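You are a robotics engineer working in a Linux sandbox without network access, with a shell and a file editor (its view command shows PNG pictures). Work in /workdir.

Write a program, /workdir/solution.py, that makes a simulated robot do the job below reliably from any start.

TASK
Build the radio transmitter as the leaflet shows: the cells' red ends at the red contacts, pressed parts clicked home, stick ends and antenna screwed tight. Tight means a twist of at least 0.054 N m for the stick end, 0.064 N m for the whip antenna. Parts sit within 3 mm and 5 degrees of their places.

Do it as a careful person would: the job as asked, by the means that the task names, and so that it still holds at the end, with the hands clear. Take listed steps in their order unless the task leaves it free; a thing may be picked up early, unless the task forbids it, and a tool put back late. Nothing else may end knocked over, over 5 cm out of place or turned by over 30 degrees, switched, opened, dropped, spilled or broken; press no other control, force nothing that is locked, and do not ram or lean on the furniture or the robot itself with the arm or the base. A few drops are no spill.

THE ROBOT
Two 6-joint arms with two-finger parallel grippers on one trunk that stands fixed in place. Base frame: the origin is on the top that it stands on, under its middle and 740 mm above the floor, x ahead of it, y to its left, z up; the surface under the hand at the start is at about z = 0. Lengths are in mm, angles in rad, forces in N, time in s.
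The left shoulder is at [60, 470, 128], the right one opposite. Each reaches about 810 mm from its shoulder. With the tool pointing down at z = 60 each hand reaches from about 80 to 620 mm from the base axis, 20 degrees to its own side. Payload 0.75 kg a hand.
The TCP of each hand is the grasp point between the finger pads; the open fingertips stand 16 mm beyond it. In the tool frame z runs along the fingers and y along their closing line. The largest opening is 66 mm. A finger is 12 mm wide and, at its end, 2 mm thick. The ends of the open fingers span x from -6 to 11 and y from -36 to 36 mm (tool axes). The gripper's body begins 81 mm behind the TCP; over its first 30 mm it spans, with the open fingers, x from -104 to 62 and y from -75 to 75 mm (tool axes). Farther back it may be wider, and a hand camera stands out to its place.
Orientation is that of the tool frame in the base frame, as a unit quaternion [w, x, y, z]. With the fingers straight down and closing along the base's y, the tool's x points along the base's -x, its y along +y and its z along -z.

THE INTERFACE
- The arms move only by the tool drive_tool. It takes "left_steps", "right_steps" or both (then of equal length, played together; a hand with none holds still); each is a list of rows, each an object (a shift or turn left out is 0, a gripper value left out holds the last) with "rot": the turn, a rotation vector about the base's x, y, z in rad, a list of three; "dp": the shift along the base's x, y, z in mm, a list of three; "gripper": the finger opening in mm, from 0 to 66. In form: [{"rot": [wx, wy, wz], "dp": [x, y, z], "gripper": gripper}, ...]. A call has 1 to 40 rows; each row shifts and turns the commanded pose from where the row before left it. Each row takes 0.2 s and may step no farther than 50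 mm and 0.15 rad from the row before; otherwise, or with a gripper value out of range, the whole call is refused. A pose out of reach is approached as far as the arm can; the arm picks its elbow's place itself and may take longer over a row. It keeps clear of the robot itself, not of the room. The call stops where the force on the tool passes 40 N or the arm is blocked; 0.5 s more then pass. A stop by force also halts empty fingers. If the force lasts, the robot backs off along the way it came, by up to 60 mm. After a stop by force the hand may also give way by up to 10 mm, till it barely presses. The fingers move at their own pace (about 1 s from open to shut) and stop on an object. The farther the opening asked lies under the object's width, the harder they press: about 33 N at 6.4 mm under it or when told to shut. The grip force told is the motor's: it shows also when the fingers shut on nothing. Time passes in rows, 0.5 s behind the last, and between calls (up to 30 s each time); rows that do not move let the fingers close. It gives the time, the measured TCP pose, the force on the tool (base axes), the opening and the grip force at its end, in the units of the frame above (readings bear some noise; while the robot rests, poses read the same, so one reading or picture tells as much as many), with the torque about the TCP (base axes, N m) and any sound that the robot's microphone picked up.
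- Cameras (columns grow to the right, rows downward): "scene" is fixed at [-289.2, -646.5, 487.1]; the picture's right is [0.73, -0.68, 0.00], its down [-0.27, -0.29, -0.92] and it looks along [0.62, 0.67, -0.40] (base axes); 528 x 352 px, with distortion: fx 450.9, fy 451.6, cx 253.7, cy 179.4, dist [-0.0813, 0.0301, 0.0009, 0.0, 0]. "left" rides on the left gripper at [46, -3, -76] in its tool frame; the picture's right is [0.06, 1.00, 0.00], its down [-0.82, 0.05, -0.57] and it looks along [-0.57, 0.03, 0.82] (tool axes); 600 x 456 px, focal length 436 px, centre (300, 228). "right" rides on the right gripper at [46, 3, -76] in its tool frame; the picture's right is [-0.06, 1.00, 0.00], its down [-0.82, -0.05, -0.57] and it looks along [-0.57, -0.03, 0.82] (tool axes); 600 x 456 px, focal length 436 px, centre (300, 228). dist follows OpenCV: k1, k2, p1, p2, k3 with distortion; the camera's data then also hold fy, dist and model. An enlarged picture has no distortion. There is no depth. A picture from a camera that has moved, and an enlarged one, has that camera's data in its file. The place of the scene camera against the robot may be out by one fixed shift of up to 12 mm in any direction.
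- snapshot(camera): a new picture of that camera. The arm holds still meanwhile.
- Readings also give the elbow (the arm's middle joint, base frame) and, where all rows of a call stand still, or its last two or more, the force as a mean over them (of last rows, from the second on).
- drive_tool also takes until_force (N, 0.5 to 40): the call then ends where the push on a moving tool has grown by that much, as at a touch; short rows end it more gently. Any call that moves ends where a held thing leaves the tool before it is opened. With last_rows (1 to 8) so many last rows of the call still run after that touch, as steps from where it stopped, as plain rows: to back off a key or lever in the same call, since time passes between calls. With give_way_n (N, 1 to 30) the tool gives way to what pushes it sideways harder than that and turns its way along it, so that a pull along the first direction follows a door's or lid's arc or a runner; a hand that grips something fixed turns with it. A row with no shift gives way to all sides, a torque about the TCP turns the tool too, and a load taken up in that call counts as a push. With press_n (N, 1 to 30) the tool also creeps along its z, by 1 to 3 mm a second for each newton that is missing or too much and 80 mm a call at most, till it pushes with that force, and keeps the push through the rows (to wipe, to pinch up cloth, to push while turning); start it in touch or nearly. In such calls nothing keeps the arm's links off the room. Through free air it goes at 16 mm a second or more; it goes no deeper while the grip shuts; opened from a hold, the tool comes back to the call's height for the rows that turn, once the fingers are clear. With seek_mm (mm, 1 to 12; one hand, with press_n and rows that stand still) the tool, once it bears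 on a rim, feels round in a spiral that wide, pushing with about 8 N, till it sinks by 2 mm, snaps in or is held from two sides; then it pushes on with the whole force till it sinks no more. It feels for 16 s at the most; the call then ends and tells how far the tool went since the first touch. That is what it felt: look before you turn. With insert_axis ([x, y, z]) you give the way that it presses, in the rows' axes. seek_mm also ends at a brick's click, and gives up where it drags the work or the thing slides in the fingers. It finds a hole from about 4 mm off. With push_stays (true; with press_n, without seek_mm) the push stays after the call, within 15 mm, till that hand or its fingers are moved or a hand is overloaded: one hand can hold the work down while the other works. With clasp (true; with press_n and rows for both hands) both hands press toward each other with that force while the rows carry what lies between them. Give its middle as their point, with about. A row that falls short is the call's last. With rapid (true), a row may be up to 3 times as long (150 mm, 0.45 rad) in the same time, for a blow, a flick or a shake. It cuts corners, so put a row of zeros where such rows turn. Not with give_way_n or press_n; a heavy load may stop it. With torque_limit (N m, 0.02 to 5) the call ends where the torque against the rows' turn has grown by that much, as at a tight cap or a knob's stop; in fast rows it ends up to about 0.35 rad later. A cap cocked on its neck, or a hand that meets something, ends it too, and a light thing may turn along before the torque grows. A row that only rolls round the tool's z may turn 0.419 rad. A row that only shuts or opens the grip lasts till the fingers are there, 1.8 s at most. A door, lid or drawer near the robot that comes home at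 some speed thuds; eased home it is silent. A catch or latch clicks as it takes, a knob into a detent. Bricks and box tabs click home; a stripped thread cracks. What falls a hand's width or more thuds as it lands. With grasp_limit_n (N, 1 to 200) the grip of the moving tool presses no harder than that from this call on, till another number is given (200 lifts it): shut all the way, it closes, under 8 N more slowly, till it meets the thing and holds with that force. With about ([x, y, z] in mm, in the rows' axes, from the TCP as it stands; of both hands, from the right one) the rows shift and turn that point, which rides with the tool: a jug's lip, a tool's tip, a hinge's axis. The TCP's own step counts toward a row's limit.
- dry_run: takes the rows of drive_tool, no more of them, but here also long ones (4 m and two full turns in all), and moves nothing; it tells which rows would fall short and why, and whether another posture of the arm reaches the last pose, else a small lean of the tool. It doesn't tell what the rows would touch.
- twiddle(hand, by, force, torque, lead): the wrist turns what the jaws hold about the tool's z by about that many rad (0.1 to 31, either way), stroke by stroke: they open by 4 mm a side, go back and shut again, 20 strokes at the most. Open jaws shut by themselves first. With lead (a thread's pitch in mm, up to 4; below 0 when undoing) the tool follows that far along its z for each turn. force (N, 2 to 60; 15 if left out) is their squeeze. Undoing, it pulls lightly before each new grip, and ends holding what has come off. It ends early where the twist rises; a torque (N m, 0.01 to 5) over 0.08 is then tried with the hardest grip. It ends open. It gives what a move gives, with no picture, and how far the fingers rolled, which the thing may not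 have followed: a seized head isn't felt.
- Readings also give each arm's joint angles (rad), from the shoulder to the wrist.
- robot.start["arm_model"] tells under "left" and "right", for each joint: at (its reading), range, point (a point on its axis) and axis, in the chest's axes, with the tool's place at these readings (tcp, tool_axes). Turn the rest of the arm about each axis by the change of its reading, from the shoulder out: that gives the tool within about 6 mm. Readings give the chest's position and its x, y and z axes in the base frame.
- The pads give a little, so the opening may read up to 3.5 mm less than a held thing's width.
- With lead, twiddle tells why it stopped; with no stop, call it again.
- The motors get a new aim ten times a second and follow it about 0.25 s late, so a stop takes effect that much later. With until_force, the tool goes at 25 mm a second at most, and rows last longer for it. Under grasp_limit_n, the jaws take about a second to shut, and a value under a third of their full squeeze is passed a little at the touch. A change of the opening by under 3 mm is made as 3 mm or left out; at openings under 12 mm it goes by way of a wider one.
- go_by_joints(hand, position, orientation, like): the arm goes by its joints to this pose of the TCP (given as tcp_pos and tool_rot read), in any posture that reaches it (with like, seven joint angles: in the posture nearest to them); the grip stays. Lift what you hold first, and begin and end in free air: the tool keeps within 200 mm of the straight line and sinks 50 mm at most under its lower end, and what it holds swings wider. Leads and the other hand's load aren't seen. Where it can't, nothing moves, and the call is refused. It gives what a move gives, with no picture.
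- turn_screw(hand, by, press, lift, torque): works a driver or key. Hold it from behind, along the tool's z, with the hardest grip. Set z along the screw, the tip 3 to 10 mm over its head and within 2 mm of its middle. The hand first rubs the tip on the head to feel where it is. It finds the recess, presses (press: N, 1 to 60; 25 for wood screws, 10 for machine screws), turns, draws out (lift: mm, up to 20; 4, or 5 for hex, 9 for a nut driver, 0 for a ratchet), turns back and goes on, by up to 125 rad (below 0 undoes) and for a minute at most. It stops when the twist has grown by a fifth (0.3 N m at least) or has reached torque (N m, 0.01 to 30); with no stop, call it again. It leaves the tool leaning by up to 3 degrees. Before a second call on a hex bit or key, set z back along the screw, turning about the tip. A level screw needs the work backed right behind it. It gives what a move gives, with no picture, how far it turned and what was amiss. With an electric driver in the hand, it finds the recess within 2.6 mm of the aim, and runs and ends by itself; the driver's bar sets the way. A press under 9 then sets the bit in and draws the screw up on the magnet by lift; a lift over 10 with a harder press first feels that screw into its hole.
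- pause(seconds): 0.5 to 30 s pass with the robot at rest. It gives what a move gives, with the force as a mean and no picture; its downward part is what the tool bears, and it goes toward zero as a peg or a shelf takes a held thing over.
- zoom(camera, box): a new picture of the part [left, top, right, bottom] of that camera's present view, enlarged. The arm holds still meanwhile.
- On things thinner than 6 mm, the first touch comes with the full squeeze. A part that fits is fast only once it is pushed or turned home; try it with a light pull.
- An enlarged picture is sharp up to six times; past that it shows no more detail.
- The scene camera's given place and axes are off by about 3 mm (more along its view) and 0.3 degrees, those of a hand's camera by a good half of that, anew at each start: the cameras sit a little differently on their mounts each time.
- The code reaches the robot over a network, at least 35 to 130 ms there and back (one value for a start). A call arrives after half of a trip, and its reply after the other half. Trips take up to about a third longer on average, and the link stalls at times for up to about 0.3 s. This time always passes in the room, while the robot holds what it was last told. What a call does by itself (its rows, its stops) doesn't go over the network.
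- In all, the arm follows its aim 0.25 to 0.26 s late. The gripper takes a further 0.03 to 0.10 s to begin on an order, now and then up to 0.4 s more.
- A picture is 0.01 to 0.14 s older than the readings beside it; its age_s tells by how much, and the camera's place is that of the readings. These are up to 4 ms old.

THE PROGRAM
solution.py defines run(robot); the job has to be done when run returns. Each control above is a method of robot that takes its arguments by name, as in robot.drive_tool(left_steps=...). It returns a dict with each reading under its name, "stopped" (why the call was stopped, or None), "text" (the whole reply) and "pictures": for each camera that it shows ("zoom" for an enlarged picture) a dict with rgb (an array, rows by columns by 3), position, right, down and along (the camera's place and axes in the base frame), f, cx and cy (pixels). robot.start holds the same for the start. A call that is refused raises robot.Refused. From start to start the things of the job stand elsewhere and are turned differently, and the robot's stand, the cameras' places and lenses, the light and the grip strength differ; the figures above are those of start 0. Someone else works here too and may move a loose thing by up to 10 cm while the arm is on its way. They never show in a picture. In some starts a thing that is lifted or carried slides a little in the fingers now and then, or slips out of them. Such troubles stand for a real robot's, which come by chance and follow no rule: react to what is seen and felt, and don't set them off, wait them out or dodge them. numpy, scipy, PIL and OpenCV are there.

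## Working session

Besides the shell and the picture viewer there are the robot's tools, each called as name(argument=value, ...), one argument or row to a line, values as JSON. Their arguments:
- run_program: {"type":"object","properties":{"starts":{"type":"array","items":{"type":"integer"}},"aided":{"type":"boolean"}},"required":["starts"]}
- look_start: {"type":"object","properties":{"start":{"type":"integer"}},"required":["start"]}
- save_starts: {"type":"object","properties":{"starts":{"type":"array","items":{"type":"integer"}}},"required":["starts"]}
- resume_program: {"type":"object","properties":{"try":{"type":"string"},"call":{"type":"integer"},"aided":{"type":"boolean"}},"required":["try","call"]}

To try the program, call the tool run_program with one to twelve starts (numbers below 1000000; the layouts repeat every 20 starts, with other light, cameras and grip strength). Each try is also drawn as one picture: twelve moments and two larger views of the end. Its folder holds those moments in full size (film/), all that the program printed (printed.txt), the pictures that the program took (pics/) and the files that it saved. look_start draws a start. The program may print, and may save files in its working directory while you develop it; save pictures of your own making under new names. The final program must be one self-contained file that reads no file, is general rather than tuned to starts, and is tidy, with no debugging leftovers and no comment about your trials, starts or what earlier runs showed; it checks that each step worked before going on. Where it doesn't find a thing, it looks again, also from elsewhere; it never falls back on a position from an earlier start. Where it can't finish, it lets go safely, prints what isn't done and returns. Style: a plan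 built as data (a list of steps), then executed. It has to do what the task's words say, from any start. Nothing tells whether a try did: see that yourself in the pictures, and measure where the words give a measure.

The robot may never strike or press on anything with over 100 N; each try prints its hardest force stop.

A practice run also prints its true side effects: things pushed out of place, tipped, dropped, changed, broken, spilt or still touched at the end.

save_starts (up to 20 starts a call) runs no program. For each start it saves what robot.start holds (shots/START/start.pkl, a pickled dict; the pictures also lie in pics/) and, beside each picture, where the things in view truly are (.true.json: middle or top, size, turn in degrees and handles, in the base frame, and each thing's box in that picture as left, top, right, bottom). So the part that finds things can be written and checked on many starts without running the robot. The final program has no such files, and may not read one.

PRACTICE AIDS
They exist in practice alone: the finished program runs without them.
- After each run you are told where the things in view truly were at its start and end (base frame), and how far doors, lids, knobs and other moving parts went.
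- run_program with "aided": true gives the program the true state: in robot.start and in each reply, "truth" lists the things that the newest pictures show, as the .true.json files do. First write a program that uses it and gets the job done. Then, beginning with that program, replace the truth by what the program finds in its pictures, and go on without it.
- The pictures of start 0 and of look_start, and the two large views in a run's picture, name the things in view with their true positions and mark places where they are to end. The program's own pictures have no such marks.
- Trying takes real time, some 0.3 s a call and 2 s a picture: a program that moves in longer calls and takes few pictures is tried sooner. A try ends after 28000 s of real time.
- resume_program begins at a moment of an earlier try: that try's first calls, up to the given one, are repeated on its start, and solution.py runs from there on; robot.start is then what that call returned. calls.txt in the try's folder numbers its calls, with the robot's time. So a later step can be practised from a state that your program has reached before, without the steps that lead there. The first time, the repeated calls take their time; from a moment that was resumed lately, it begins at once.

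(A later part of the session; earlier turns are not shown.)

run_program(
  starts=[125,126,127,128,129,130,131,132,133,134],
)

```text
start 125: the program ran to its end; ended at 1319 s after 1110 calls; force stops 0; side effects: none; picture: runs/061_start125/film.png
truly, at the start (base frame, mm): transmitter case middle [286.0, 13.0, 22.0], turned 88.0 degrees; red gimbal middle [240.0, -171.0, 28.0], turned 101.0 degrees; blue gimbal middle [313.0, -167.0, 28.0], turned 108.0 degrees; face plate middle [354.0, 318.0, 19.0], turned 95.0 degrees; screen middle [191.0, 285.0, 12.0], turned -118.0 degrees; radio module middle [268.0, 182.0, 14.0], turned 3.0 degrees; stick end middle [252.0, -268.0, 12.0], turned 120.0 degrees; trim knob middle [383.0, -209.0, 13.0], turned 41.0 degrees; round cell middle [170.0, -202.0, 9.0], turned -180.0 degrees; stick end middle [300.0, -285.0, 12.0], turned -114.0 degrees; trim knob middle [168.0, -336.0, 8.0], turned 150.0 degrees; round cell middle [170.0, -281.0, 9.0], turned -164.0 degrees; whip antenna middle [399.0, -174.0, 40.0], turned 0.0 degrees; transmitter leaflet middle [562.0, 17.0, 133.0], turned -87.0 degrees; gimbal tray middle [319.0, -244.0, 8.0], turned 0.0 degrees; face plate tray middle [280.0, 256.0, 7.0], turned -84.0 degrees
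truly, at the end (base frame, mm): transmitter case middle [239.0, -32.0, 22.0], turned -178.0 degrees; red gimbal middle [289.0, -50.0, 28.0], turned 91.0 degrees; blue gimbal middle [190.0, -54.0, 28.0], turned -179.0 degrees; face plate middle [239.0, -32.0, 36.0], turned -178.0 degrees; screen middle [237.0, 4.0, 39.0], turned 2.0 degrees; stick end middle [190.0, -54.0, 52.0], turned 114.0 degrees; trim knob middle [315.0, -84.0, 43.0], turned 125.0 degrees; stick end middle [289.0, -50.0, 52.0], turned -89.0 degrees; trim knob middle [167.0, -89.0, 43.0], turned 88.0 degrees; whip antenna middle [241.0, -86.0, 71.0], turned 112.0 degrees; face plate tray middle [279.0, 259.0, 7.0], turned -85.0 degrees; gimbal tray middle [312.0, -250.0, 8.0], turned 0.0 degrees
first cell: the cell slipped out of the fingers
radio module: the radio module slipped out of the fingers
red gimbal: the red gimbal slipped out of the fingers
blue gimbal: the blue gimbal slipped out of the fingers
screen: the screen has moved
screen: the screen slipped out of the fingers
first trim knob: the trim knob slipped out of the fingers
first stick end: the stick end slipped out of the fingers
whip antenna: the whip antenna slipped out of the fingers
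the transmitter is built

start 126: the program ran to its end; ended at 1270 s after 1015 calls; force stops 0; side effects: none; picture: runs/061_start126/film.png
truly, at the start (base frame, mm): transmitter case middle [342.0, 9.0, 22.0], turned -104.0 degrees; red gimbal middle [362.0, -173.0, 28.0], turned -88.0 degrees; blue gimbal middle [315.0, -329.0, 28.0], turned -89.0 degrees; face plate middle [357.0, 365.0, 20.0], turned -96.0 degrees; screen middle [240.0, 323.0, 12.0], turned -90.0 degrees; radio module middle [282.0, 197.0, 14.0], turned -23.0 degrees; stick end middle [319.0, -163.0, 11.0], turned -95.0 degrees; trim knob middle [162.0, -359.0, 8.0], turned -98.0 degrees; stick end middle [335.0, -253.0, 11.0], turned 151.0 degrees; trim knob middle [394.0, -372.0, 8.0], turned -37.0 degrees; whip antenna middle [366.0, -319.0, 40.0], turned -88.0 degrees; transmitter leaflet middle [566.0, 62.0, 133.0], turned -88.0 degrees; gimbal tray middle [294.0, -241.0, 8.0], turned -88.0 degrees; face plate tray middle [318.0, 277.0, 7.0], turned -90.0 degrees
truly, at the end (base frame, mm): transmitter case middle [250.0, -28.0, 22.0], turned 179.0 degrees; red gimbal middle [300.0, -49.0, 28.0], turned 89.0 degrees; blue gimbal middle [200.0, -48.0, 28.0], turned -1.0 degrees; face plate middle [250.0, -28.0, 36.0], turned 179.0 degrees; screen middle [251.0, 8.0, 39.0], turned 0.0 degrees; stick end middle [300.0, -49.0, 52.0], turned 113.0 degrees; trim knob middle [176.0, -82.0, 43.0], turned -119.0 degrees; stick end middle [200.0, -48.0, 52.0], turned -22.0 degrees; trim knob middle [324.0, -83.0, 43.0], turned 39.0 degrees; whip antenna middle [250.0, -82.0, 71.0], turned 178.0 degrees; face plate tray middle [318.0, 278.0, 7.0], turned -90.0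 degrees; gimbal tray middle [290.0, -244.0, 8.0], turned -90.0 degrees
first cell: the cell has moved
radio module: the radio module slipped out of the fingers
face plate: the face plate slipped out of the fingers
screen: the screen slipped out of the fingers
first trim knob: the trim knob slipped out of the fingers
the transmitter is built

start 127: the program ran to its end; ended at 741 s after 601 calls; force stops 0; side effects: none; picture: runs/061_start127/film.png
truly, at the start (base frame, mm): transmitter case middle [298.0, 8.0, 22.0], turned 177.0 degrees; red gimbal middle [392.0, -164.0, 28.0], turned 91.0 degrees; blue gimbal middle [411.0, -242.0, 28.0], turned -178.0 degrees; face plate middle [309.0, 299.0, 19.0], turned -76.0 degrees; screen middle [187.0, 316.0, 12.0], turned -76.0 degrees; radio module middle [211.0, 224.0, 14.0], turned -76.0 degrees; stick end middle [290.0, -112.0, 6.0], turned 102.0 degrees; trim knob middle [418.0, -290.0, 13.0], turned 84.0 degrees; round cell middle [168.0, -146.0, 9.0], turned 60.0 degrees; stick end middle [348.0, -161.0, 11.0], turned 3.0 degrees; trim knob middle [384.0, -373.0, 8.0], turned -125.0 degrees; round cell middle [224.0, -312.0, 14.0], turned -81.0 degrees; whip antenna middle [390.0, -325.0, 40.0], turned -90.0 degrees; gimbal tray middle [320.0, -245.0, 8.0], turned -90.0 degrees; transmitter leaflet middle [561.0, 2.0, 133.0], turned -91.0 degrees; face plate tray middle [274.0, 290.0, 7.0], turned -76.0 degrees
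truly, at the end (base frame, mm): transmitter case middle [248.0, -15.0, 22.0], turned -180.0 degrees; red gimbal middle [392.0, -164.0, 28.0], turned 91.0 degrees; blue gimbal middle [411.0, -242.0, 28.0], turned -178.0 degrees; face plate middle [309.0, 299.0, 19.0], turned -76.0 degrees; screen middle [187.0, 316.0, 12.0], turned -76.0 degrees; radio module middle [185.0, -21.0, 22.0], turned 50.0 degrees; stick end middle [290.0, -112.0, 6.0], turned 102.0 degrees; trim knob middle [418.0, -290.0, 13.0], turned 84.0 degrees; round cell middle [206.0, 23.0, 19.0], turned -180.0 degrees; stick end middle [348.0, -160.0, 11.0], turned 3.0 degrees; trim knob middle [384.0, -373.0, 8.0], turned -125.0 degrees; round cell middle [290.0, 24.0, 20.0], turned -180.0 degrees; whip antenna middle [390.0, -325.0, 40.0], turned -90.0 degrees; face plate tray middle [274.0, 290.0, 7.0], turned -76.0 degrees; gimbal tray middle [320.0, -245.0, 8.0], turned -90.0 degrees
radio module: the radio module slipped out of the fingers
radio module: the radio module is not to be seen
radio module: the radio module is not to be seen
radio module: the radio module is not to be seen
radio module: the radio module is not to be seen
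radio module: the radio module is not to be seen
not done: radio module, red gimbal, blue gimbal, face plate, screen, first trim knob, second trim knob, first stick end, second stick end, whip antenna

start 128: the program ran to its end; ended at 1388 s after 1164 calls; force stops 0; side effects: none; picture: runs/061_start128/film.png
truly, at the start (base frame, mm): transmitter case middle [265.0, 18.0, 22.0], turned -73.0 degrees; red gimbal middle [370.0, -179.0, 28.0], turned -90.0 degrees; blue gimbal middle [377.0, -250.0, 28.0], turned -139.0 degrees; face plate middle [352.0, 331.0, 20.0], turned 161.0 degrees; screen middle [198.0, 319.0, 12.0], turned -115.0 degrees; radio module middle [217.0, 202.0, 14.0], turned 55.0 degrees; stick end middle [228.0, -117.0, 6.0], turned 97.0 degrees; trim knob middle [203.0, -157.0, 13.0], turned 14.0 degrees; round cell middle [227.0, -193.0, 19.0], turned -90.0 degrees; stick end middle [258.0, -231.0, 12.0], turned -120.0 degrees; trim knob middle [270.0, -187.0, 13.0], turned 10.0 degrees; round cell middle [108.0, -266.0, 9.0], turned 90.0 degrees; whip antenna middle [370.0, -325.0, 40.0], turned -90.0 degrees; gimbal tray middle [300.0, -245.0, 8.0], turned -90.0 degrees; transmitter leaflet middle [549.0, -79.0, 133.0], turned -90.0 degrees; face plate tray middle [284.0, 278.0, 7.0], turned -98.0 degrees
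truly, at the end (base frame, mm): transmitter case middle [242.0, 28.0, 22.0], turned -112.0 degrees; red gimbal middle [279.0, 67.0, 28.0], turned 159.0 degrees; blue gimbal middle [242.0, -26.0, 28.0], turned -112.0 degrees; face plate middle [242.0, 28.0, 36.0], turned -112.0 degrees; screen middle [209.0, 41.0, 39.0], turned 68.0 degrees; stick end middle [242.0, -26.0, 52.0], turned -179.0 degrees; trim knob middle [265.0, -61.0, 43.0], turned 170.0 degrees; stick end middle [279.0, 67.0, 52.0], turned 137.0 degrees; trim knob middle [320.0, 76.0, 43.0], turned -175.0 degrees; whip antenna middle [292.0, 8.0, 71.0], turned -29.0 degrees; face plate tray middle [284.0, 278.0, 7.0], turned -98.0 degrees; gimbal tray middle [295.0, -247.0, 8.0], turned -92.0 degrees
first cell: the cell slipped out of the fingers
radio module: the radio module slipped out of the fingers
blue gimbal: the blue gimbal slipped out of the fingers
screen: the screen slipped out of the fingers
first stick end: the stick end slipped out of the fingers
whip antenna: the whip antenna slipped out of the fingers
the transmitter is built

start 129: the program ran to its end; ended at 1314 s after 1084 calls; force stops 0; side effects: none; picture: runs/061_start129/film.png
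truly, at the start (base frame, mm): transmitter case middle [307.0, -17.0, 22.0], turned -5.0 degrees; red gimbal middle [371.0, -166.0, 28.0], turned -78.0 degrees; blue gimbal middle [388.0, -244.0, 28.0], turned -78.0 degrees; face plate middle [310.0, 242.0, 19.0], turned -110.0 degrees; screen middle [208.0, 302.0, 12.0], turned -107.0 degrees; radio module middle [184.0, 240.0, 14.0], turned -1.0 degrees; stick end middle [307.0, -118.0, 6.0], turned -79.0 degrees; trim knob middle [228.0, -209.0, 13.0], turned 95.0 degrees; round cell middle [171.0, -213.0, 9.0], turned -70.0 degrees; stick end middle [324.0, -235.0, 12.0], turned -132.0 degrees; trim knob middle [315.0, -185.0, 13.0], turned 142.0 degrees; round cell middle [174.0, -346.0, 9.0], turned 120.0 degrees; whip antenna middle [403.0, -309.0, 40.0], turned -78.0 degrees; transmitter leaflet middle [575.0, 10.0, 133.0], turned -89.0 degrees; face plate tray middle [270.0, 237.0, 7.0], turned -107.0 degrees; gimbal tray middle [317.0, -246.0, 8.0], turned -78.0 degrees
truly, at the end (base frame, mm): transmitter case middle [251.0, -28.0, 22.0], turned 179.0 degrees; red gimbal middle [301.0, -49.0, 28.0], turned 90.0 degrees; blue gimbal middle [201.0, -48.0, 28.0], turned 89.0 degrees; face plate middle [251.0, -28.0, 36.0], turned 179.0 degrees; screen middle [252.0, 8.0, 39.0], turned -1.0 degrees; stick end middle [301.0, -49.0, 52.0], turned 137.0 degrees; trim knob middle [325.0, -83.0, 43.0], turned 117.0 degrees; stick end middle [201.0, -48.0, 52.0], turned 88.0 degrees; trim knob middle [177.0, -81.0, 43.0], turned -150.0 degrees; whip antenna middle [251.0, -82.0, 71.0], turned -68.0 degrees; face plate tray middle [269.0, 237.0, 7.0], turned -106.0 degrees; gimbal tray middle [313.0, -247.0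, 8.0], turned -79.0 degrees
radio module: the radio module slipped out of the fingers
face plate: the face plate slipped out of the fingers
screen: the screen slipped out of the fingers
screen: the fingers don't get hold of the screen
first trim knob: the trim knob slipped out of the fingers
first stick end: the stick end slipped out of the fingers
whip antenna: the whip antenna slipped out of the fingers
the transmitter is built

start 130: the program ran to its end; ended at 757 s after 600 calls; force stops 0; side effects: none; picture: runs/061_start130/film.png
truly, at the start (base frame, mm): transmitter case middle [246.0, 11.0, 22.0], turned -85.0 degrees; red gimbal middle [333.0, -194.0, 28.0], turned 165.0 degrees; blue gimbal middle [320.0, -259.0, 28.0], turned -90.0 degrees; face plate middle [285.0, 254.0, 19.0], turned -96.0 degrees; screen middle [176.0, 311.0, 12.0], turned -96.0 degrees; radio module middle [173.0, 182.0, 14.0], turned -60.0 degrees; stick end middle [250.0, -167.0, 16.0], turned -90.0 degrees; trim knob middle [313.0, -373.0, 8.0], turned 116.0 degrees; round cell middle [219.0, -115.0, 9.0], turned -1.0 degrees; stick end middle [250.0, -215.0, 16.0], turned -90.0 degrees; trim knob middle [350.0, -316.0, 13.0], turned -5.0 degrees; round cell middle [155.0, -263.0, 14.0], turned -93.0 degrees; whip antenna middle [320.0, -325.0, 40.0], turned -90.0 degrees; transmitter leaflet middle [502.0, 4.0, 133.0], turned -89.0 degrees; face plate tray middle [249.0, 258.0, 7.0], turned -96.0 degrees; gimbal tray middle [250.0, -245.0, 8.0], turned -90.0 degrees
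truly, at the end (base frame, mm): transmitter case middle [224.0, -11.0, 22.0], turned -180.0 degrees; red gimbal middle [275.0, -30.0, 28.0], turned 0.0 degrees; blue gimbal middle [175.0, -32.0, 28.0], turned 1.0 degrees; face plate middle [224.0, -11.0, 36.0], turned -180.0 degrees; screen middle [170.0, 197.0, 12.0], turned -27.0 degrees; stick end middle [250.0, -167.0, 16.0], turned -90.0 degrees; trim knob middle [313.0, -373.0, 8.0], turned 116.0 degrees; stick end middle [250.0, -215.0, 16.0], turned -90.0 degrees; trim knob middle [350.0, -316.0, 13.0], turned -5.0 degrees; whip antenna middle [320.0, -325.0, 40.0], turned -90.0 degrees; gimbal tray middle [250.0, -245.0, 8.0], turned -90.0 degrees; face plate tray middle [249.0, 258.0, 7.0], turned -96.0 degrees
radio module: the radio module slipped out of the fingers
screen: the screen slipped out of the fingers
screen: the screen has moved
screen: the screen has moved
screen: the fingers don't get hold of the screen
screen: the screen has moved
screen: the fingers don't get hold of the screen
not done: screen, first trim knob, second trim knob, first stick end, second stick end, whip antenna

start 131: the program ran to its end; ended at 1198 s after 993 calls; force stops 0; side effects: none; picture: runs/061_start131/film.png
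truly, at the start (base frame, mm): transmitter case middle [273.0, 83.0, 22.0], turned 29.0 degrees; red gimbal middle [411.0, -154.0, 28.0], turned -92.0 degrees; blue gimbal middle [409.0, -234.0, 28.0], turned -92.0 degrees; face plate middle [387.0, 331.0, 19.0], turned -100.0 degrees; screen middle [279.0, 363.0, 12.0], turned -154.0 degrees; radio module middle [276.0, 278.0, 14.0], turned -89.0 degrees; stick end middle [342.0, -140.0, 16.0], turned -91.0 degrees; trim knob middle [294.0, -172.0, 13.0], turned -118.0 degrees; round cell middle [241.0, -120.0, 18.0], turned -7.0 degrees; stick end middle [348.0, -218.0, 11.0], turned 11.0 degrees; trim knob middle [333.0, -180.0, 13.0], turned 6.0 degrees; round cell middle [299.0, -212.0, 15.0], turned 159.0 degrees; whip antenna middle [408.0, -300.0, 40.0], turned -91.0 degrees; gimbal tray middle [340.0, -218.0, 8.0], turned -91.0 degrees; face plate tray middle [352.0, 337.0, 7.0], turned -100.0 degrees; transmitter leaflet middle [619.0, 40.0, 133.0], turned -88.0 degrees
truly, at the end (base frame, mm): transmitter case middle [249.0, -15.0, 22.0], turned 176.0 degrees; red gimbal middle [298.0, -37.0, 28.0], turned 177.0 degrees; blue gimbal middle [198.0, -31.0, 28.0], turned 87.0 degrees; face plate middle [249.0, -15.0, 36.0], turned 177.0 degrees; screen middle [251.0, 21.0, 39.0], turned 177.0 degrees; stick end middle [298.0, -37.0, 52.0], turned -46.0 degrees; trim knob middle [319.0, -73.0, 43.0], turned -138.0 degrees; stick end middle [198.0, -31.0, 52.0], turned 20.0 degrees; trim knob middle [172.0, -64.0, 43.0], turned -135.0 degrees; whip antenna middle [245.0, -69.0, 71.0], turned 20.0 degrees; face plate tray middle [350.0, 338.0, 7.0], turned -101.0 degrees; gimbal tray middle [332.0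, -226.0, 8.0], turned -93.0 degrees
radio module: the radio module slipped out of the fingers
blue gimbal: the blue gimbal slipped out of the fingers
face plate: the face plate slipped out of the fingers
screen: the screen slipped out of the fingers
first trim knob: the trim knob slipped out of the fingers
whip antenna: the whip antenna slipped out of the fingers
the transmitter is built

start 132: the program ran to its end; ended at 902 s after 716 calls; force stops 0; side effects: none; picture: runs/061_start132/film.png
truly, at the start (base frame, mm): transmitter case middle [385.0, 53.0, 22.0], turned -112.0 degrees; red gimbal middle [427.0, -151.0, 28.0], turned -93.0 degrees; blue gimbal middle [430.0, -213.0, 28.0], turned -89.0 degrees; face plate middle [410.0, 312.0, 19.0], turned -88.0 degrees; screen middle [295.0, 353.0, 12.0], turned -88.0 degrees; radio module middle [300.0, 258.0, 14.0], turned -88.0 degrees; stick end middle [358.0, -122.0, 16.0], turned -89.0 degrees; trim knob middle [399.0, -260.0, 13.0], turned 106.0 degrees; round cell middle [256.0, -99.0, 18.0], turned -28.0 degrees; stick end middle [359.0, -170.0, 16.0], turned -89.0 degrees; trim knob middle [269.0, -269.0, 13.0], turned 123.0 degrees; round cell middle [291.0, -190.0, 17.0], turned -76.0 degrees; whip antenna middle [431.0, -279.0, 40.0], turned -89.0 degrees; gimbal tray middle [359.0, -200.0, 8.0], turned -89.0 degrees; face plate tray middle [374.0, 311.0, 7.0], turned -88.0 degrees; transmitter leaflet middle [624.0, 90.0, 133.0], turned -90.0 degrees
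truly, at the end (base frame, mm): transmitter case middle [249.0, 2.0, 22.0], turned -180.0 degrees; red gimbal middle [420.0, -153.0, 28.0], turned -91.0 degrees; blue gimbal middle [426.0, -215.0, 28.0], turned -87.0 degrees; face plate middle [410.0, 312.0, 19.0], turned -88.0 degrees; screen middle [295.0, 353.0, 12.0], turned -88.0 degrees; radio module middle [297.0, -20.0, 15.0], turned -107.0 degrees; stick end middle [351.0, -127.0, 16.0], turned -87.0 degrees; round cell middle [291.0, 40.0, 19.0], turned 180.0 degrees; stick end middle [354.0, -175.0, 16.0], turned -87.0 degrees; trim knob middle [268.0, -277.0, 13.0], turned 125.0 degrees; round cell middle [207.0, 40.0, 20.0], turned 180.0 degrees; whip antenna middle [430.0, -281.0, 40.0], turned -86.0 degrees; face plate tray middle [374.0, 311.0, 7.0], turned -88.0 degrees; gimbal tray middle [355.0, -205.0, 8.0], turned -87.0 degrees
first cell: the cell slipped out of the fingers
radio module: the radio module slipped out of the fingers
radio module: the radio module is not to be seen
radio module: the radio module is not to be seen
radio module: the radio module is not to be seen
radio module: the radio module is not to be seen
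radio module: the radio module is not to be seen
not done: radio module, red gimbal, blue gimbal, face plate, screen, first trim knob, second trim knob, first stick end, second stick end, whip antenna

start 133: the program ran to its end; ended at 1218 s after 1017 calls; force stops 0; side effects: none; picture: runs/061_start133/film.png
truly, at the start (base frame, mm): transmitter case middle [348.0, 36.0, 22.0], turned 0.0 degrees; red gimbal middle [380.0, -206.0, 28.0], turned -105.0 degrees; blue gimbal middle [336.0, -282.0, 28.0], turned -79.0 degrees; face plate middle [338.0, 321.0, 20.0], turned 75.0 degrees; screen middle [196.0, 327.0, 12.0], turned 98.0 degrees; radio module middle [213.0, 219.0, 14.0], turned -92.0 degrees; stick end middle [354.0, -116.0, 6.0], turned -64.0 degrees; trim knob middle [431.0, -286.0, 8.0], turned -99.0 degrees; round cell middle [161.0, -144.0, 9.0], turned 133.0 degrees; stick end middle [273.0, -214.0, 11.0], turned 135.0 degrees; trim knob middle [339.0, -171.0, 13.0], turned 102.0 degrees; round cell middle [211.0, -284.0, 19.0], turned -105.0 degrees; whip antenna middle [342.0, -348.0, 40.0], turned -105.0 degrees; gimbal tray middle [295.0, -252.0, 8.0], turned -105.0 degrees; face plate tray middle [291.0, 266.0, 7.0], turned -92.0 degrees; transmitter leaflet middle [560.0, 20.0, 133.0], turned -89.0 degrees
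truly, at the end (base frame, mm): transmitter case middle [253.0, -15.0, 22.0], turned -178.0 degrees; red gimbal middle [304.0, -32.0, 28.0], turned 3.0 degrees; blue gimbal middle [203.0, -37.0, 28.0], turned 92.0 degrees; face plate middle [253.0, -15.0, 36.0], turned -177.0 degrees; screen middle [251.0, 21.0, 39.0], turned -177.0 degrees; stick end middle [203.0, -37.0, 52.0], turned -177.0 degrees; trim knob middle [181.0, -72.0, 43.0], turned 71.0 degrees; stick end middle [304.0, -32.0, 52.0], turned 117.0 degrees; trim knob middle [329.0, -66.0, 43.0], turned 114.0 degrees; whip antenna middle [255.0, -69.0, 71.0], turned -75.0 degrees; face plate tray middle [289.0, 266.0, 7.0], turned -92.0 degrees; gimbal tray middle [292.0, -255.0, 8.0], turned -107.0 degrees
first cell: the cell slipped out of the fingers
radio module: the radio module slipped out of the fingers
blue gimbal: the blue gimbal slipped out of the fingers
screen: the screen slipped out of the fingers
first trim knob: the trim knob slipped out of the fingers
whip antenna: the whip antenna slipped out of the fingers
the transmitter is built

start 134: the program ran to its end; ended at 1233 s after 1068 calls; force stops 0; side effects: none; picture: runs/061_start134/film.png
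truly, at the start (base frame, mm): transmitter case middle [368.0, 73.0, 22.0], turned -165.0 degrees; red gimbal middle [452.0, -161.0, 28.0], turned -90.0 degrees; blue gimbal middle [348.0, -258.0, 28.0], turned -13.0 degrees; face plate middle [369.0, 321.0, 19.0], turned -101.0 degrees; stick end middle [351.0, -130.0, 12.0], turned 84.0 degrees; trim knob middle [483.0, -266.0, 13.0], turned -79.0 degrees; round cell middle [220.0, -176.0, 9.0], turned 175.0 degrees; stick end middle [369.0, -199.0, 12.0], turned -111.0 degrees; trim knob middle [242.0, -320.0, 8.0], turned -140.0 degrees; round cell middle [222.0, -265.0, 9.0], turned -3.0 degrees; whip antenna middle [452.0, -307.0, 40.0], turned -90.0 degrees; gimbal tray middle [382.0, -227.0, 8.0], turned -90.0 degrees; transmitter leaflet middle [626.0, 20.0, 133.0], turned -90.0 degrees; face plate tray middle [334.0, 328.0, 7.0], turned -101.0 degrees
truly, at the end (base frame, mm): transmitter case middle [239.0, -11.0, 22.0], turned 179.0 degrees; red gimbal middle [289.0, -32.0, 28.0], turned -180.0 degrees; blue gimbal middle [189.0, -30.0, 28.0], turned -180.0 degrees; face plate middle [239.0, -11.0, 36.0], turned 179.0 degrees; screen middle [240.0, 25.0, 39.0], turned -1.0 degrees; stick end middle [189.0, -30.0, 52.0], turned 66.0 degrees; trim knob middle [164.0, -64.0, 43.0], turned 87.0 degrees; stick end middle [289.0, -32.0, 52.0], turned -156.0 degrees; trim knob middle [312.0, -66.0, 43.0], turned -121.0 degrees; whip antenna middle [238.0, -65.0, 71.0], turned -45.0 degrees; face plate tray middle [332.0, 329.0, 7.0], turned -101.0 degrees; gimbal tray middle [377.0, -227.0, 8.0], turned -92.0 degrees
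radio module: the radio module slipped out of the fingers
face plate: the face plate slipped out of the fingers
screen: the screen slipped out of the fingers
first trim knob: the trim knob slipped out of the fingers
first stick end: the stick end slipped out of the fingers
whip antenna: the whip antenna slipped out of the fingers
the transmitter is built
```

```bash
cd /workdir; dev/S.sh 061_start127 061_start132 | grep -E "##|module" | cut -c1-900; dev/S.sh 061_start130 | grep -E "##|^screen" | cut -c1-1500; for s in 127 132; do grep -n "DROPPED radio" -A22 runs/061_start$s/log.txt | cut -c1-200; done; grep -n "DROPPED screen" -A60 runs/061_start130/log.txt | cut -c1-200
```

```text
## /workdir/runs/061_start127
radio module r297 c15 s207.5 MB 284: I(0.7 @211,225,5) C(0.36/0.35) H(7. 7.|0.98) <<DROPPED radio module [246.71 -26.67 107.97]>> !!radio module the radio module slipped out of the fingers!! I(0.21 @254,17,33) I(0.16 @254,15,34) I(0.66 @185,326,17) I(0.38 @273,219,3) I(0.42 @292,-22,25) I(0.45 @165,-9,34) I(0.43 @290,-45,15) I(0.64 @190,308,21) I(0.42 @374,239,3) I(0.31 @343,382,3) I(0.49 @306,-21,15) I(0.39 @305,-23,15) I(0.11 @288,-26,15) I(0.25 @374,239,3) I(0.25 @339,385,3) I(0.25 @319,226,3) I(0.4 @278,216,3) !!radio module the radio module is not to be seen!! I(0.23 @176,32,15) I(0.34 @254,30,15) I(0.52 @209,-40,12) I(0.31 @240,357,3) I(0.21 @365,291,3) I(0.08 @283,-41,15) I(0.18 @254,14,35) I(0.16 @254,29,15) I(0.77 @188,306,1) I(0.71 @183,328,1) I(0.2 @357,235,3) I(0.1 @164,-9,15) I(0.46 @290,-21,15) I(0.41 @309,-41,16) I(0.34 @277,216,5) I(0.27 @240,357,3) I(0.17 @400,190,3) I(0
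## /workdir/runs/061_start132
radio module r536 c31 s369.1 MB 291: I(0.98 @290,258,3) C(0.36/0.35) H(7. 7.|0.97) <<DROPPED radio module [246.24 -15.07 106.53]>> !!radio module the radio module slipped out of the fingers!! I(0.45 @281,-3,14) I(0.15 @246,44,15) I(0.22 @168,50,15) I(0.66 @285,343,19) I(0.65 @284,362,19) I(0.44 @282,-6,14) I(0.51 @302,-10,15) I(0.43 @282,-30,15) I(0.64 @285,343,19) I(0.65 @284,362,19) I(0.18 @384,182,3) I(0.15 @305,8,15) I(0.33 @303,-12,15) I(0.49 @196,-11,28) I(0.32 @445,388,2) I(0.23 @446,388,3) I(0.22 @311,180,3) I(0.42 @354,235,3) !!radio module the radio module is not to be seen!! I(0.44 @297,-7,15) I(0.35 @278,-1,32) I(0.21 @245,29,34) I(0.23 @333,180,3) I(0.13 @347,296,3) I(0.1 @158,36,15) I(0.18 @246,45,15) I(0.5 @278,-10,15) I(0.18 @336,181,3) I(0.15 @435,238,3) I(0.62 @280,364,5) I(0.57 @196,-28,27) I(0.36 @284,-9,16) I(0.38 @201,23,4) I(0.32 @455,243,4) I(0.39 @345,381,3) I(0.
## /workdir/runs/061_start130
screen r736 c41 s516.7 MB 330: {case ease 1.93 [226.5 -11.7 -0.21] -179.03} I(1.0 @180,310,6) C(0.33/0.33) H(7. 7.|0.99) <<DROPPED screen [208.17 148.31 108.21]>> !!screen the screen slipped out of the fingers!! {case ease 0.34 [225.52 -11.84 0.97] -179.58} {case ease 0.34 [225.52 -11.84 0.97] -179.58} I(0.22 @417,188,4) I(0.19 @408,36,3) I(0.26 @302,-50,36) I(0.35 @302,4,54) I(0.27 @302,-51,35) I(0.13 @181,475,3) I(0.32 @405,31,3) I(0.2 @418,188,3) I(0.62 @227,22,51) C(0.34/0.34) H(7. 7.|0.37) !!screen the screen has moved!! {case ease 0.0 [225.24 -11.61 1.23] -179.58} {case ease 0.0 [225.24 -11.61 1.23] -179.58} I(0.2 @417,188,4) I(0.3 @156,395,0) I(0.46 @286,24,38) C(0.34/0.36) H(7. 7.|0.34) !!screen the screen has moved!! {case ease 0.2 [225.42 -11.78 0.74] -179.59} {case ease 0.2 [225.42 -11.78 0.74] -179.59} I(0.17 @340,-18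,3) I(0.16 @160,403,3) I(0.37 @286,41,39) I(0.39 @286,24,39) I(0.6 @227,22,51) C(0.34/0.35) H(4. 4.|0.52) !!screen the fingers don't get hold of the screen!! {case ease 0.18 [225.32 -11.69 1.04] -179.52} {case ease 0.18 [225.32 -11.69 1.04] -179.52} I(0.33 @425,-30,6) I(0.68 @149,146,2) C(0.26/0.23) H(7. 7.|0.17) !!screen the screen has moved!! {case ease 0.54 [225.73 -11.75 1.17] -179.57} {case ease 0.54 [225.73 -11.75 1.17] -179.57} I(0.39 @352,164,2) I(0.34 @155,171,2) I(0.59 @228,22,52) C(0.33/0.35) H(7. 7.|0.53) !!screen the fingers don't get hold of the screen!! 
158:DROPPED radio module [246.71 -26.67 107.97]
159-TROUBLE radio module the radio module slipped out of the fingers 
160-case? left 0.46 0.79 328 [247.66 -12.62  -0.15] -179.69
161-case? left 0.46 0.78 317 [247.46 -12.65   0.09] -179.66
162-candidates 12.0 [(np.float64(0.41), 0.0, array([254.,  31.])), (np.float64(0.4), 0.0, array([ 387., -154.])), (np.float64(0.39), 0.0, array([254.,  17.]))]
163-inspect radio module 0.0 [253.84  30.7   15.  ] [0.09 0.08 0.08 0.06 0.02 0.03 0.01 0.05 0.02 0.   0.   0.09] 0.21 57 [253.95  16.98  32.65] [3.5  0.52 0.31]
164-      pic 20
165-inspect radio module 0.0 [253.84  17.2   15.  ] [0.08 0.08 0.12 0.05 0.04 0.09 0.   0.08 0.   0.   0.   0.  ] 0.16 49 [254.45  14.81  34.36] [ 2.07 -2.33  1.18]
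166-      pic 21
167-candidates 0.0 [(np.float64(0.34), 0.0, array([184., 328.])), (np.float64(0.32), 0.0, array([273., 219.]))]
168-inspect radio module 0.0 [183.89 327.53   3.  ] [ 0.    0.61  0.62 -0.    0.56  0.56  0.    0.01  0.23  0.11  0.01  0.05] 0.66 72 [184.68 326.04  16.64] [-0.24 -0.49 13.68]
169-      pic 22
170-   painted [0.]
171-inspect radio module 0.0 [273.01 219.45   3.  ] [0.37 0.18 0.38 0.32 0.16 0.32 0.   0.01 0.37 0.01 0.   0.  ] 0.38 36 [273.35 218.92   3.01] [ 0.   -0.   13.72]
172-      pic 23
173-   painted [0.]
174-case? left 0.48 0.78 320 [247.53 -12.8   -0.11] -179.68
175-candidates 12.0 [(np.float64(0.37), 0.0, array([286., -18.])), (np.float64(0.36), 0.0, array([170.,  30.])), (np.float64(0.36), 0.0, array([286., -45.]))]
176-inspect radio module 0.0 [285.78 -18.37  15.  ] [0.09 0.09 0.16 0.06 0.06 0.12 0.02 0.03 0.04 0.01 0.01 0.02] 0.42 46 [291.84 -21.84  24.52] [-1.74 -2.45 90.27]
177-      pic 24
178-   painted [0.19]
179-inspect radio module 0.0 [170.28  29.63  15.  ] [0.11 0.14 0.06 0.08 0.08 0.04 0.   0.04 0.   0.   0.01 0.02] 0.45 42 [164.71  -8.76  33.69] [-21.28  16.37 138.15]
180-      pic 25
223:DROPPED radio module [246.24 -15.07 106.53]
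224-TROUBLE radio module the radio module slipped out of the fingers 
225-case? left 0.42 0.83 342 [240.25   2.22   1.36] -179.88
226-case? left 0.44 0.79 323 [240.2    2.18   0.99] -179.84
227-candidates 12.0 [(np.float64(0.4), 0.0, array([246.,  45.])), (np.float64(0.39), 0.0, array([246.,  32.])), (np.float64(0.36), 0.0, array([164.,  47.]))]
228-inspect radio module 0.0 [246.45  45.05  15.  ] [0.37 0.1  0.3  0.32 0.08 0.08 0.02 0.05 0.04 0.01 0.01 0.01] 0.45 42 [280.58  -2.7   14.35] [-4.75 -4.3  90.53]
229-      pic 24
230-   painted [0.24]
231-inspect radio module 0.0 [246.45  31.55  15.  ] [0.09 0.06 0.12 0.07 0.03 0.1  0.   0.09 0.01 0.   0.01 0.15] 0.15 25 [246.28  44.19  14.93] [ 0.   -0.   -0.31]
232-      pic 25
233-inspect radio module 0.0 [163.95  46.55  15.  ] [0.09 0.09 0.09 0.06 0.06 0.05 0.01 0.03 0.04 0.01 0.03 0.01] 0.22 30 [167.91  49.9   14.91] [  -0.01    0.   -179.85]
234-      pic 26
235-candidates 0.0 [(np.float64(0.41), 0.0, array([284., 343.])), (np.float64(0.4), 0.0, array([282., 363.]))]
236-inspect radio module 0.0 [283.97 342.62   3.  ] [0.49 0.11 0.4  0.44 0.09 0.43 0.04 0.05 0.1  0.02 0.   0.  ] 0.66 69 [284.75 343.14  19.19] [-0.49  1.12  2.09]
237-      pic 27
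238-   painted [0.]
239-inspect radio module 0.0 [282.22 362.97   3.  ] [0.12 0.36 0.28 0.1  0.32 0.45 0.   0.   0.   0.   0.   0.09] 0.65 68 [283.88 361.79  19.06] [0.3  1.28 2.09]
240-      pic 28
241-   painted [0.]
242-case? left 0.42 0.8 327 [239.69   2.57   1.  ] -179.89
243-candidates 12.0 [(np.float64(0.34), 0.0, array([279.,  -4.])), (np.float64(0.33), 0.0, array([297.,  -2.])), (np.float64(0.29), 0.0, array([279., -29.]))]
244-inspect radio module 0.0 [278.69  -3.93  15.  ] [0.04 0.08 0.39 0.04 0.04 0.33 0.02 0.02 0.11 0.01 0.01 0.01] 0.44 44 [282.34  -5.53  14.23] [-0.33 -2.19 90.18]
245-      pic 29
396:DROPPED screen [208.17 148.31 108.21]
397-TROUBLE screen the screen slipped out of the fingers 
398-case? left 0.68 0.91 197 [225.52 -11.84   0.97] -179.58
399-case ease 0.34 [225.52 -11.84   0.97] -179.58
400-case ease 0.34 [225.52 -11.84   0.97] -179.58
401-candidates 0.0 [(np.float64(0.35), 0.0, array([430., 200.])), (np.float64(0.35), 0.0, array([408.,  37.]))]
402-inspect screen 0.0 [430.47 199.63   3.  ] [0.22 0.16 0.21 0.16 0.1  0.15 0.03 0.04 0.05 0.02 0.01 0.02] 0.22 47 [417.42 187.6    3.66] [-0.01  0.01 90.85]
403-      pic 56
404-inspect screen 0.0 [407.73  36.63   3.  ] [0.07 0.05 0.19 0.04 0.1  0.13 0.01 0.02 0.02 0.02 0.03 0.02] 0.19 49 [408.11  36.31   3.01] [ 0.   0.  82.4]
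405-      pic 57
406-case? left 0.69 0.9 188 [225.63 -11.83   1.05] -179.59
407-candidates 33.0 [(np.float64(0.41), 0.0, array([299., -33.])), (np.float64(0.39), 0.0, array([299.,  -5.])), (np.float64(0.38), 0.0, array([299., -48.]))]
408-inspect screen 0.0 [298.7  -33.37  36.  ] [0.24 0.26 0.24 0.18 0.2  0.19 0.05 0.09 0.09 0.05 0.05 0.11] 0.26 52 [301.71 -50.17  35.93] [-0.    0.01 90.25]
409-      pic 58
410-inspect screen 0.0 [298.7   -4.87  36.  ] [0.24 0.2  0.2  0.18 0.15 0.14 0.06 0.11 0.11 0.06 0.02 0.04] 0.35 95 [301.77   3.98  53.99] [  1.2  -13.59  90.09]
411-      pic 59
412-   painted [0.92 0.98]
413-inspect screen 0.0 [298.7  -48.37  36.  ] [0.26 0.27 0.26 0.2  0.21 0.21 0.05 0.08 0.05 0.04 0.04 0.07] 0.27 49 [301.52 -50.97  35.39] [ 0.    0.   90.35]
414-      pic 60
415-candidates 0.0 [(np.float64(0.34), 0.0, array([182., 458.])), (np.float64(0.33), 0.0, array([419., -28.])), (np.float64(0.32), 0.0, array([417., 185.]))]
416-inspect screen 0.0 [181.66 457.75   3.  ] [0.13 0.03 0.13 0.08 0.02 0.08 0.01 0.03 0.03 0.01 0.02 0.03] 0.13 32 [180.96 475.18   2.98] [ 0.   0.  90.3]
417-      pic 61
418-inspect screen 0.0 [419.25 -27.99   3.  ] [0.11 0.04 0.03 0.32 0.01 0.01 0.01 0.04 0.01 0.03 0.12 0.02] 0.32 46 [404.69  31.27   3.23] [-2.44 -1.99 83.9 ]
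419-      pic 62
420-   painted [1. 1.]
421-inspect screen 0.0 [417.4  185.43   3.  ] [0.1  0.2  0.19 0.04 0.14 0.12 0.04 0.03 0.06 0.03 0.01 0.01] 0.2 57 [417.93 188.09   3.44] [-0.01  0.01 90.85]
422-      pic 63
423-case? left 0.67 0.95 204 [225.61 -11.7    0.78] -179.61
424-candidates 33.0 [(np.float64(0.38), 0.0, array([227.,  25.])), (np.float64(0.36), 0.0, array([282.,  40.])), (np.float64(0.34), 0.0, array([284.,  22.]))]
425-inspect screen 0.0 [226.67  24.59  36.  ] [0.43 0.18 0.43 0.36 0.16 0.35 0.08 0.13 0.18 0.08 0.05 0.07] 0.62 136 [227.02  21.62  50.71] [-24.16  -2.22  -0.15]
426-      pic 64
427-   painted [1. 1.]
428-choose 0.34 29.8 [ 6.87  0.   22.06] [-0.97  0.    0.25] [-1.  0.  0.] pick alone 0.34
429-hover [7. 7.] 0.37 90 [-2.29  3.49 -2.96 -1.16  1.87  0.33] [224.73  25.11  47.75] [-25.31  -0.45   0.6 ]
430-      pic 65
431-TROUBLE screen the screen has moved 
432-case? left 0.69 0.9 192 [225.24 -11.61   1.23] -179.58
433-case ease 0.0 [225.24 -11.61   1.23] -179.58
434-case ease 0.0 [225.24 -11.61   1.23] -179.58
435-candidates 0.0 [(np.float64(0.31), 0.0, array([432., 185.])), (np.float64(0.27), 0.0, array([173., 388.]))]
436-inspect screen 0.0 [432.04 185.33   3.  ] [0.2  0.06 0.17 0.12 0.05 0.12 0.03 0.02 0.09 0.03 0.   0.  ] 0.2 56 [417.12 188.49   4.  ] [-0.01  0.   90.85]
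437-      pic 66
438-inspect screen 0.0 [172.88 387.93   3.  ] [0.26 0.09 0.14 0.27 0.06 0.06 0.   0.05 0.01 0.03 0.01 0.02] 0.3 69 [156.16 394.67   0.32] [-10.5   -5.82  44.52]
439-      pic 67
440-case? left 0.69 0.92 209 [225.8  -11.38   1.14] -179.56
441-candidates 33.0 [(np.float64(0.37), 0.0, array([284.,  23.])), (np.float64(0.36), 0.0, array([284.,  40.])), (np.float64(0.36), 0.0, array([227.,  25.]))]
442-inspect screen 0.0 [283.6   23.08  36.  ] [0.24 0.3  0.46 0.27 0.15 0.4  0.03 0.06 0.07 0.05 0.04 0.04] 0.46 85 [286.34  23.96  38.49] [0.01 0.02 0.5 ]
443-      pic 68
444-   painted [1. 1.]
445-choose 0.34 29.8 [ 6.87  0.   22.06] [-0.97  0.    0.25] [-1.  0.  0.] pick alone 0.36
446-hover [7. 7.] 0.34 102 [-0.95  0.46 -5.33  2.69 -4.62 -0.28] [285.39  24.42  33.16] [ 2.69 -4.62  0.22]
447-      pic 69
448-TROUBLE screen the screen has moved 
449-case? left 0.69 0.91 191 [225.42 -11.78   0.74] -179.59
450-case ease 0.2 [225.42 -11.78   0.74] -179.59
451-case ease 0.2 [225.42 -11.78   0.74] -179.59
452-candidates 0.0 [(np.float64(0.28), 0.0, array([341.,   5.])), (np.float64(0.28), 0.0, array([161., 400.]))]
453-inspect screen 0.0 [341.28   5.38   3.  ] [0.17 0.04 0.13 0.12 0.02 0.08 0.   0.01 0.01 0.   0.   0.  ] 0.17 34 [340.5  -17.64   3.01] [-0.  -0.  90.4]
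454-      pic 70
455-inspect screen 0.0 [161.34 400.24   3.  ] [0.08 0.02 0.16 0.04 0.02 0.09 0.01 0.01 0.02 0.   0.   0.  ] 0.16 36 [160.13 402.65   3.09] [-0.   -0.   45.13]
456-      pic 71
```

```bash
cd /workdir; python3 - <<'E'
import glob,json,cv2,numpy as np
def pics(d): return sorted(glob.glob(d+'/pics/*_left.png'))
import re
tiles=[]
for s,t in ((127,None),(132,None),(130,None)):
    d='runs/061_start%d'%s
    P=pics(d); print(s,[p[-12:-9] for p in P])
E
ls runs/061_start130/film
```

```text
127 ['000', '003', '006', '008', '011', '013', '016', '018', '022', '025', '027', '029', '032', '034', '070', '091', '094', '096', '210', '227', '230', '236', '238', '240', '242', '245', '247', '253', '262', '264', '266', '269', '271', '273', '282', '290', '292', '294', '297', '299', '301', '313', '315', '323', '325', '327', '330', '332', '334', '340', '349', '351', '353', '355', '357', '359', '368', '376', '378', '380', '382', '385', '387', '398', '400', '409', '411', '413', '415', '417', '419', '426', '434', '436', '438', '440', '442', '444', '453', '461', '463', '465', '467', '469', '472', '483', '485', '494', '496', '498', '500', '502', '504', '510', '519', '521', '523', '525', '527', '529', '537', '546', '548', '550', '552', '554', '556', '567', '569', '578', '580', '582', '584', '586', '588', '594', '603', '605', '607', '609', '611', '613', '621', '629', '631', '634', '636', '638', '640']
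132 ['000', '003', '006', '008', '010', '013', '015', '017', '020', '022', '024', '027', '049', '071', '074', '076', '093', '112', '114', '117', '119', '136', '138', '140', '142', '145', '147', '149', '169', '190', '192', '194', '341', '358', '360', '369', '371', '373', '375', '377', '379', '385', '394', '396', '398', '400', '402', '404', '413', '421', '423', '425', '427', '429', '431', '443', '445', '453', '456', '458', '460', '462', '464', '470', '479', '481', '483', '485', '487', '489', '497', '506', '508', '510', '512', '514', '516', '528', '530', '538', '540', '542', '544', '546', '548', '555', '563', '565', '567', '569', '571', '573', '582', '590', '592', '594', '596', '598', '600', '612', '614', '622', '624', '626', '628', '630', '632', '638', '647', '649', '651', '653', '655', '657', '667', '676', '678', '680', '682', '684', '686', '697', '699', '703', '705', '707', '709', '712', '714', '720', '724', '726', '728', '730', '732', '734', '742', '749', '751', '753', '755', '757', '759']
130 ['000', '003', '006', '008', '011', '013', '016', '018', '021', '023', '025', '028', '030', '093', '095', '097', '100', '112', '133', '135', '138', '251', '267', '269', '271', '273', '275', '278', '280', '296', '302', '318', '417', '433', '438', '461', '480', '482', '484', '486', '488', '490', '492', '499', '507', '509', '511', '513', '515', '517', '526', '534', '536', '538', '540', '542', '544', '546', '553', '561', '563', '565', '567', '569', '571', '573', '580', '596', '598', '600', '602', '604', '606', '609', '619', '621', '623', '625', '627', '629', '631', '638']
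00_0s.png
01_37s.png
02_64s.png
03_99s.png
04_145s.png
05_184s.png
06_253s.png
07_314s.png
08_433s.png
09_595s.png
10_663s.png
11_757s.png
```

```bash
cd /workdir; python3 - <<'E'
import cv2,numpy as np
fs=['061_start127/pics/230_left.png','061_start127/pics/253_left.png','061_start132/pics/358_left.png','061_start132/pics/385_left.png','061_start130/pics/480_left.png','061_start130/pics/486_left.png','061_start130/pics/488_left.png','061_start130/pics/482_left.png']
im=[cv2.imread('runs/'+f) for f in fs]
im=[cv2.resize(i,(480,365)) for i in im]
cv2.imwrite('pics/a.png',np.vstack([np.hstack(im[:4]),np.hstack(im[4:])]))
E
```

```text
(no output)
```

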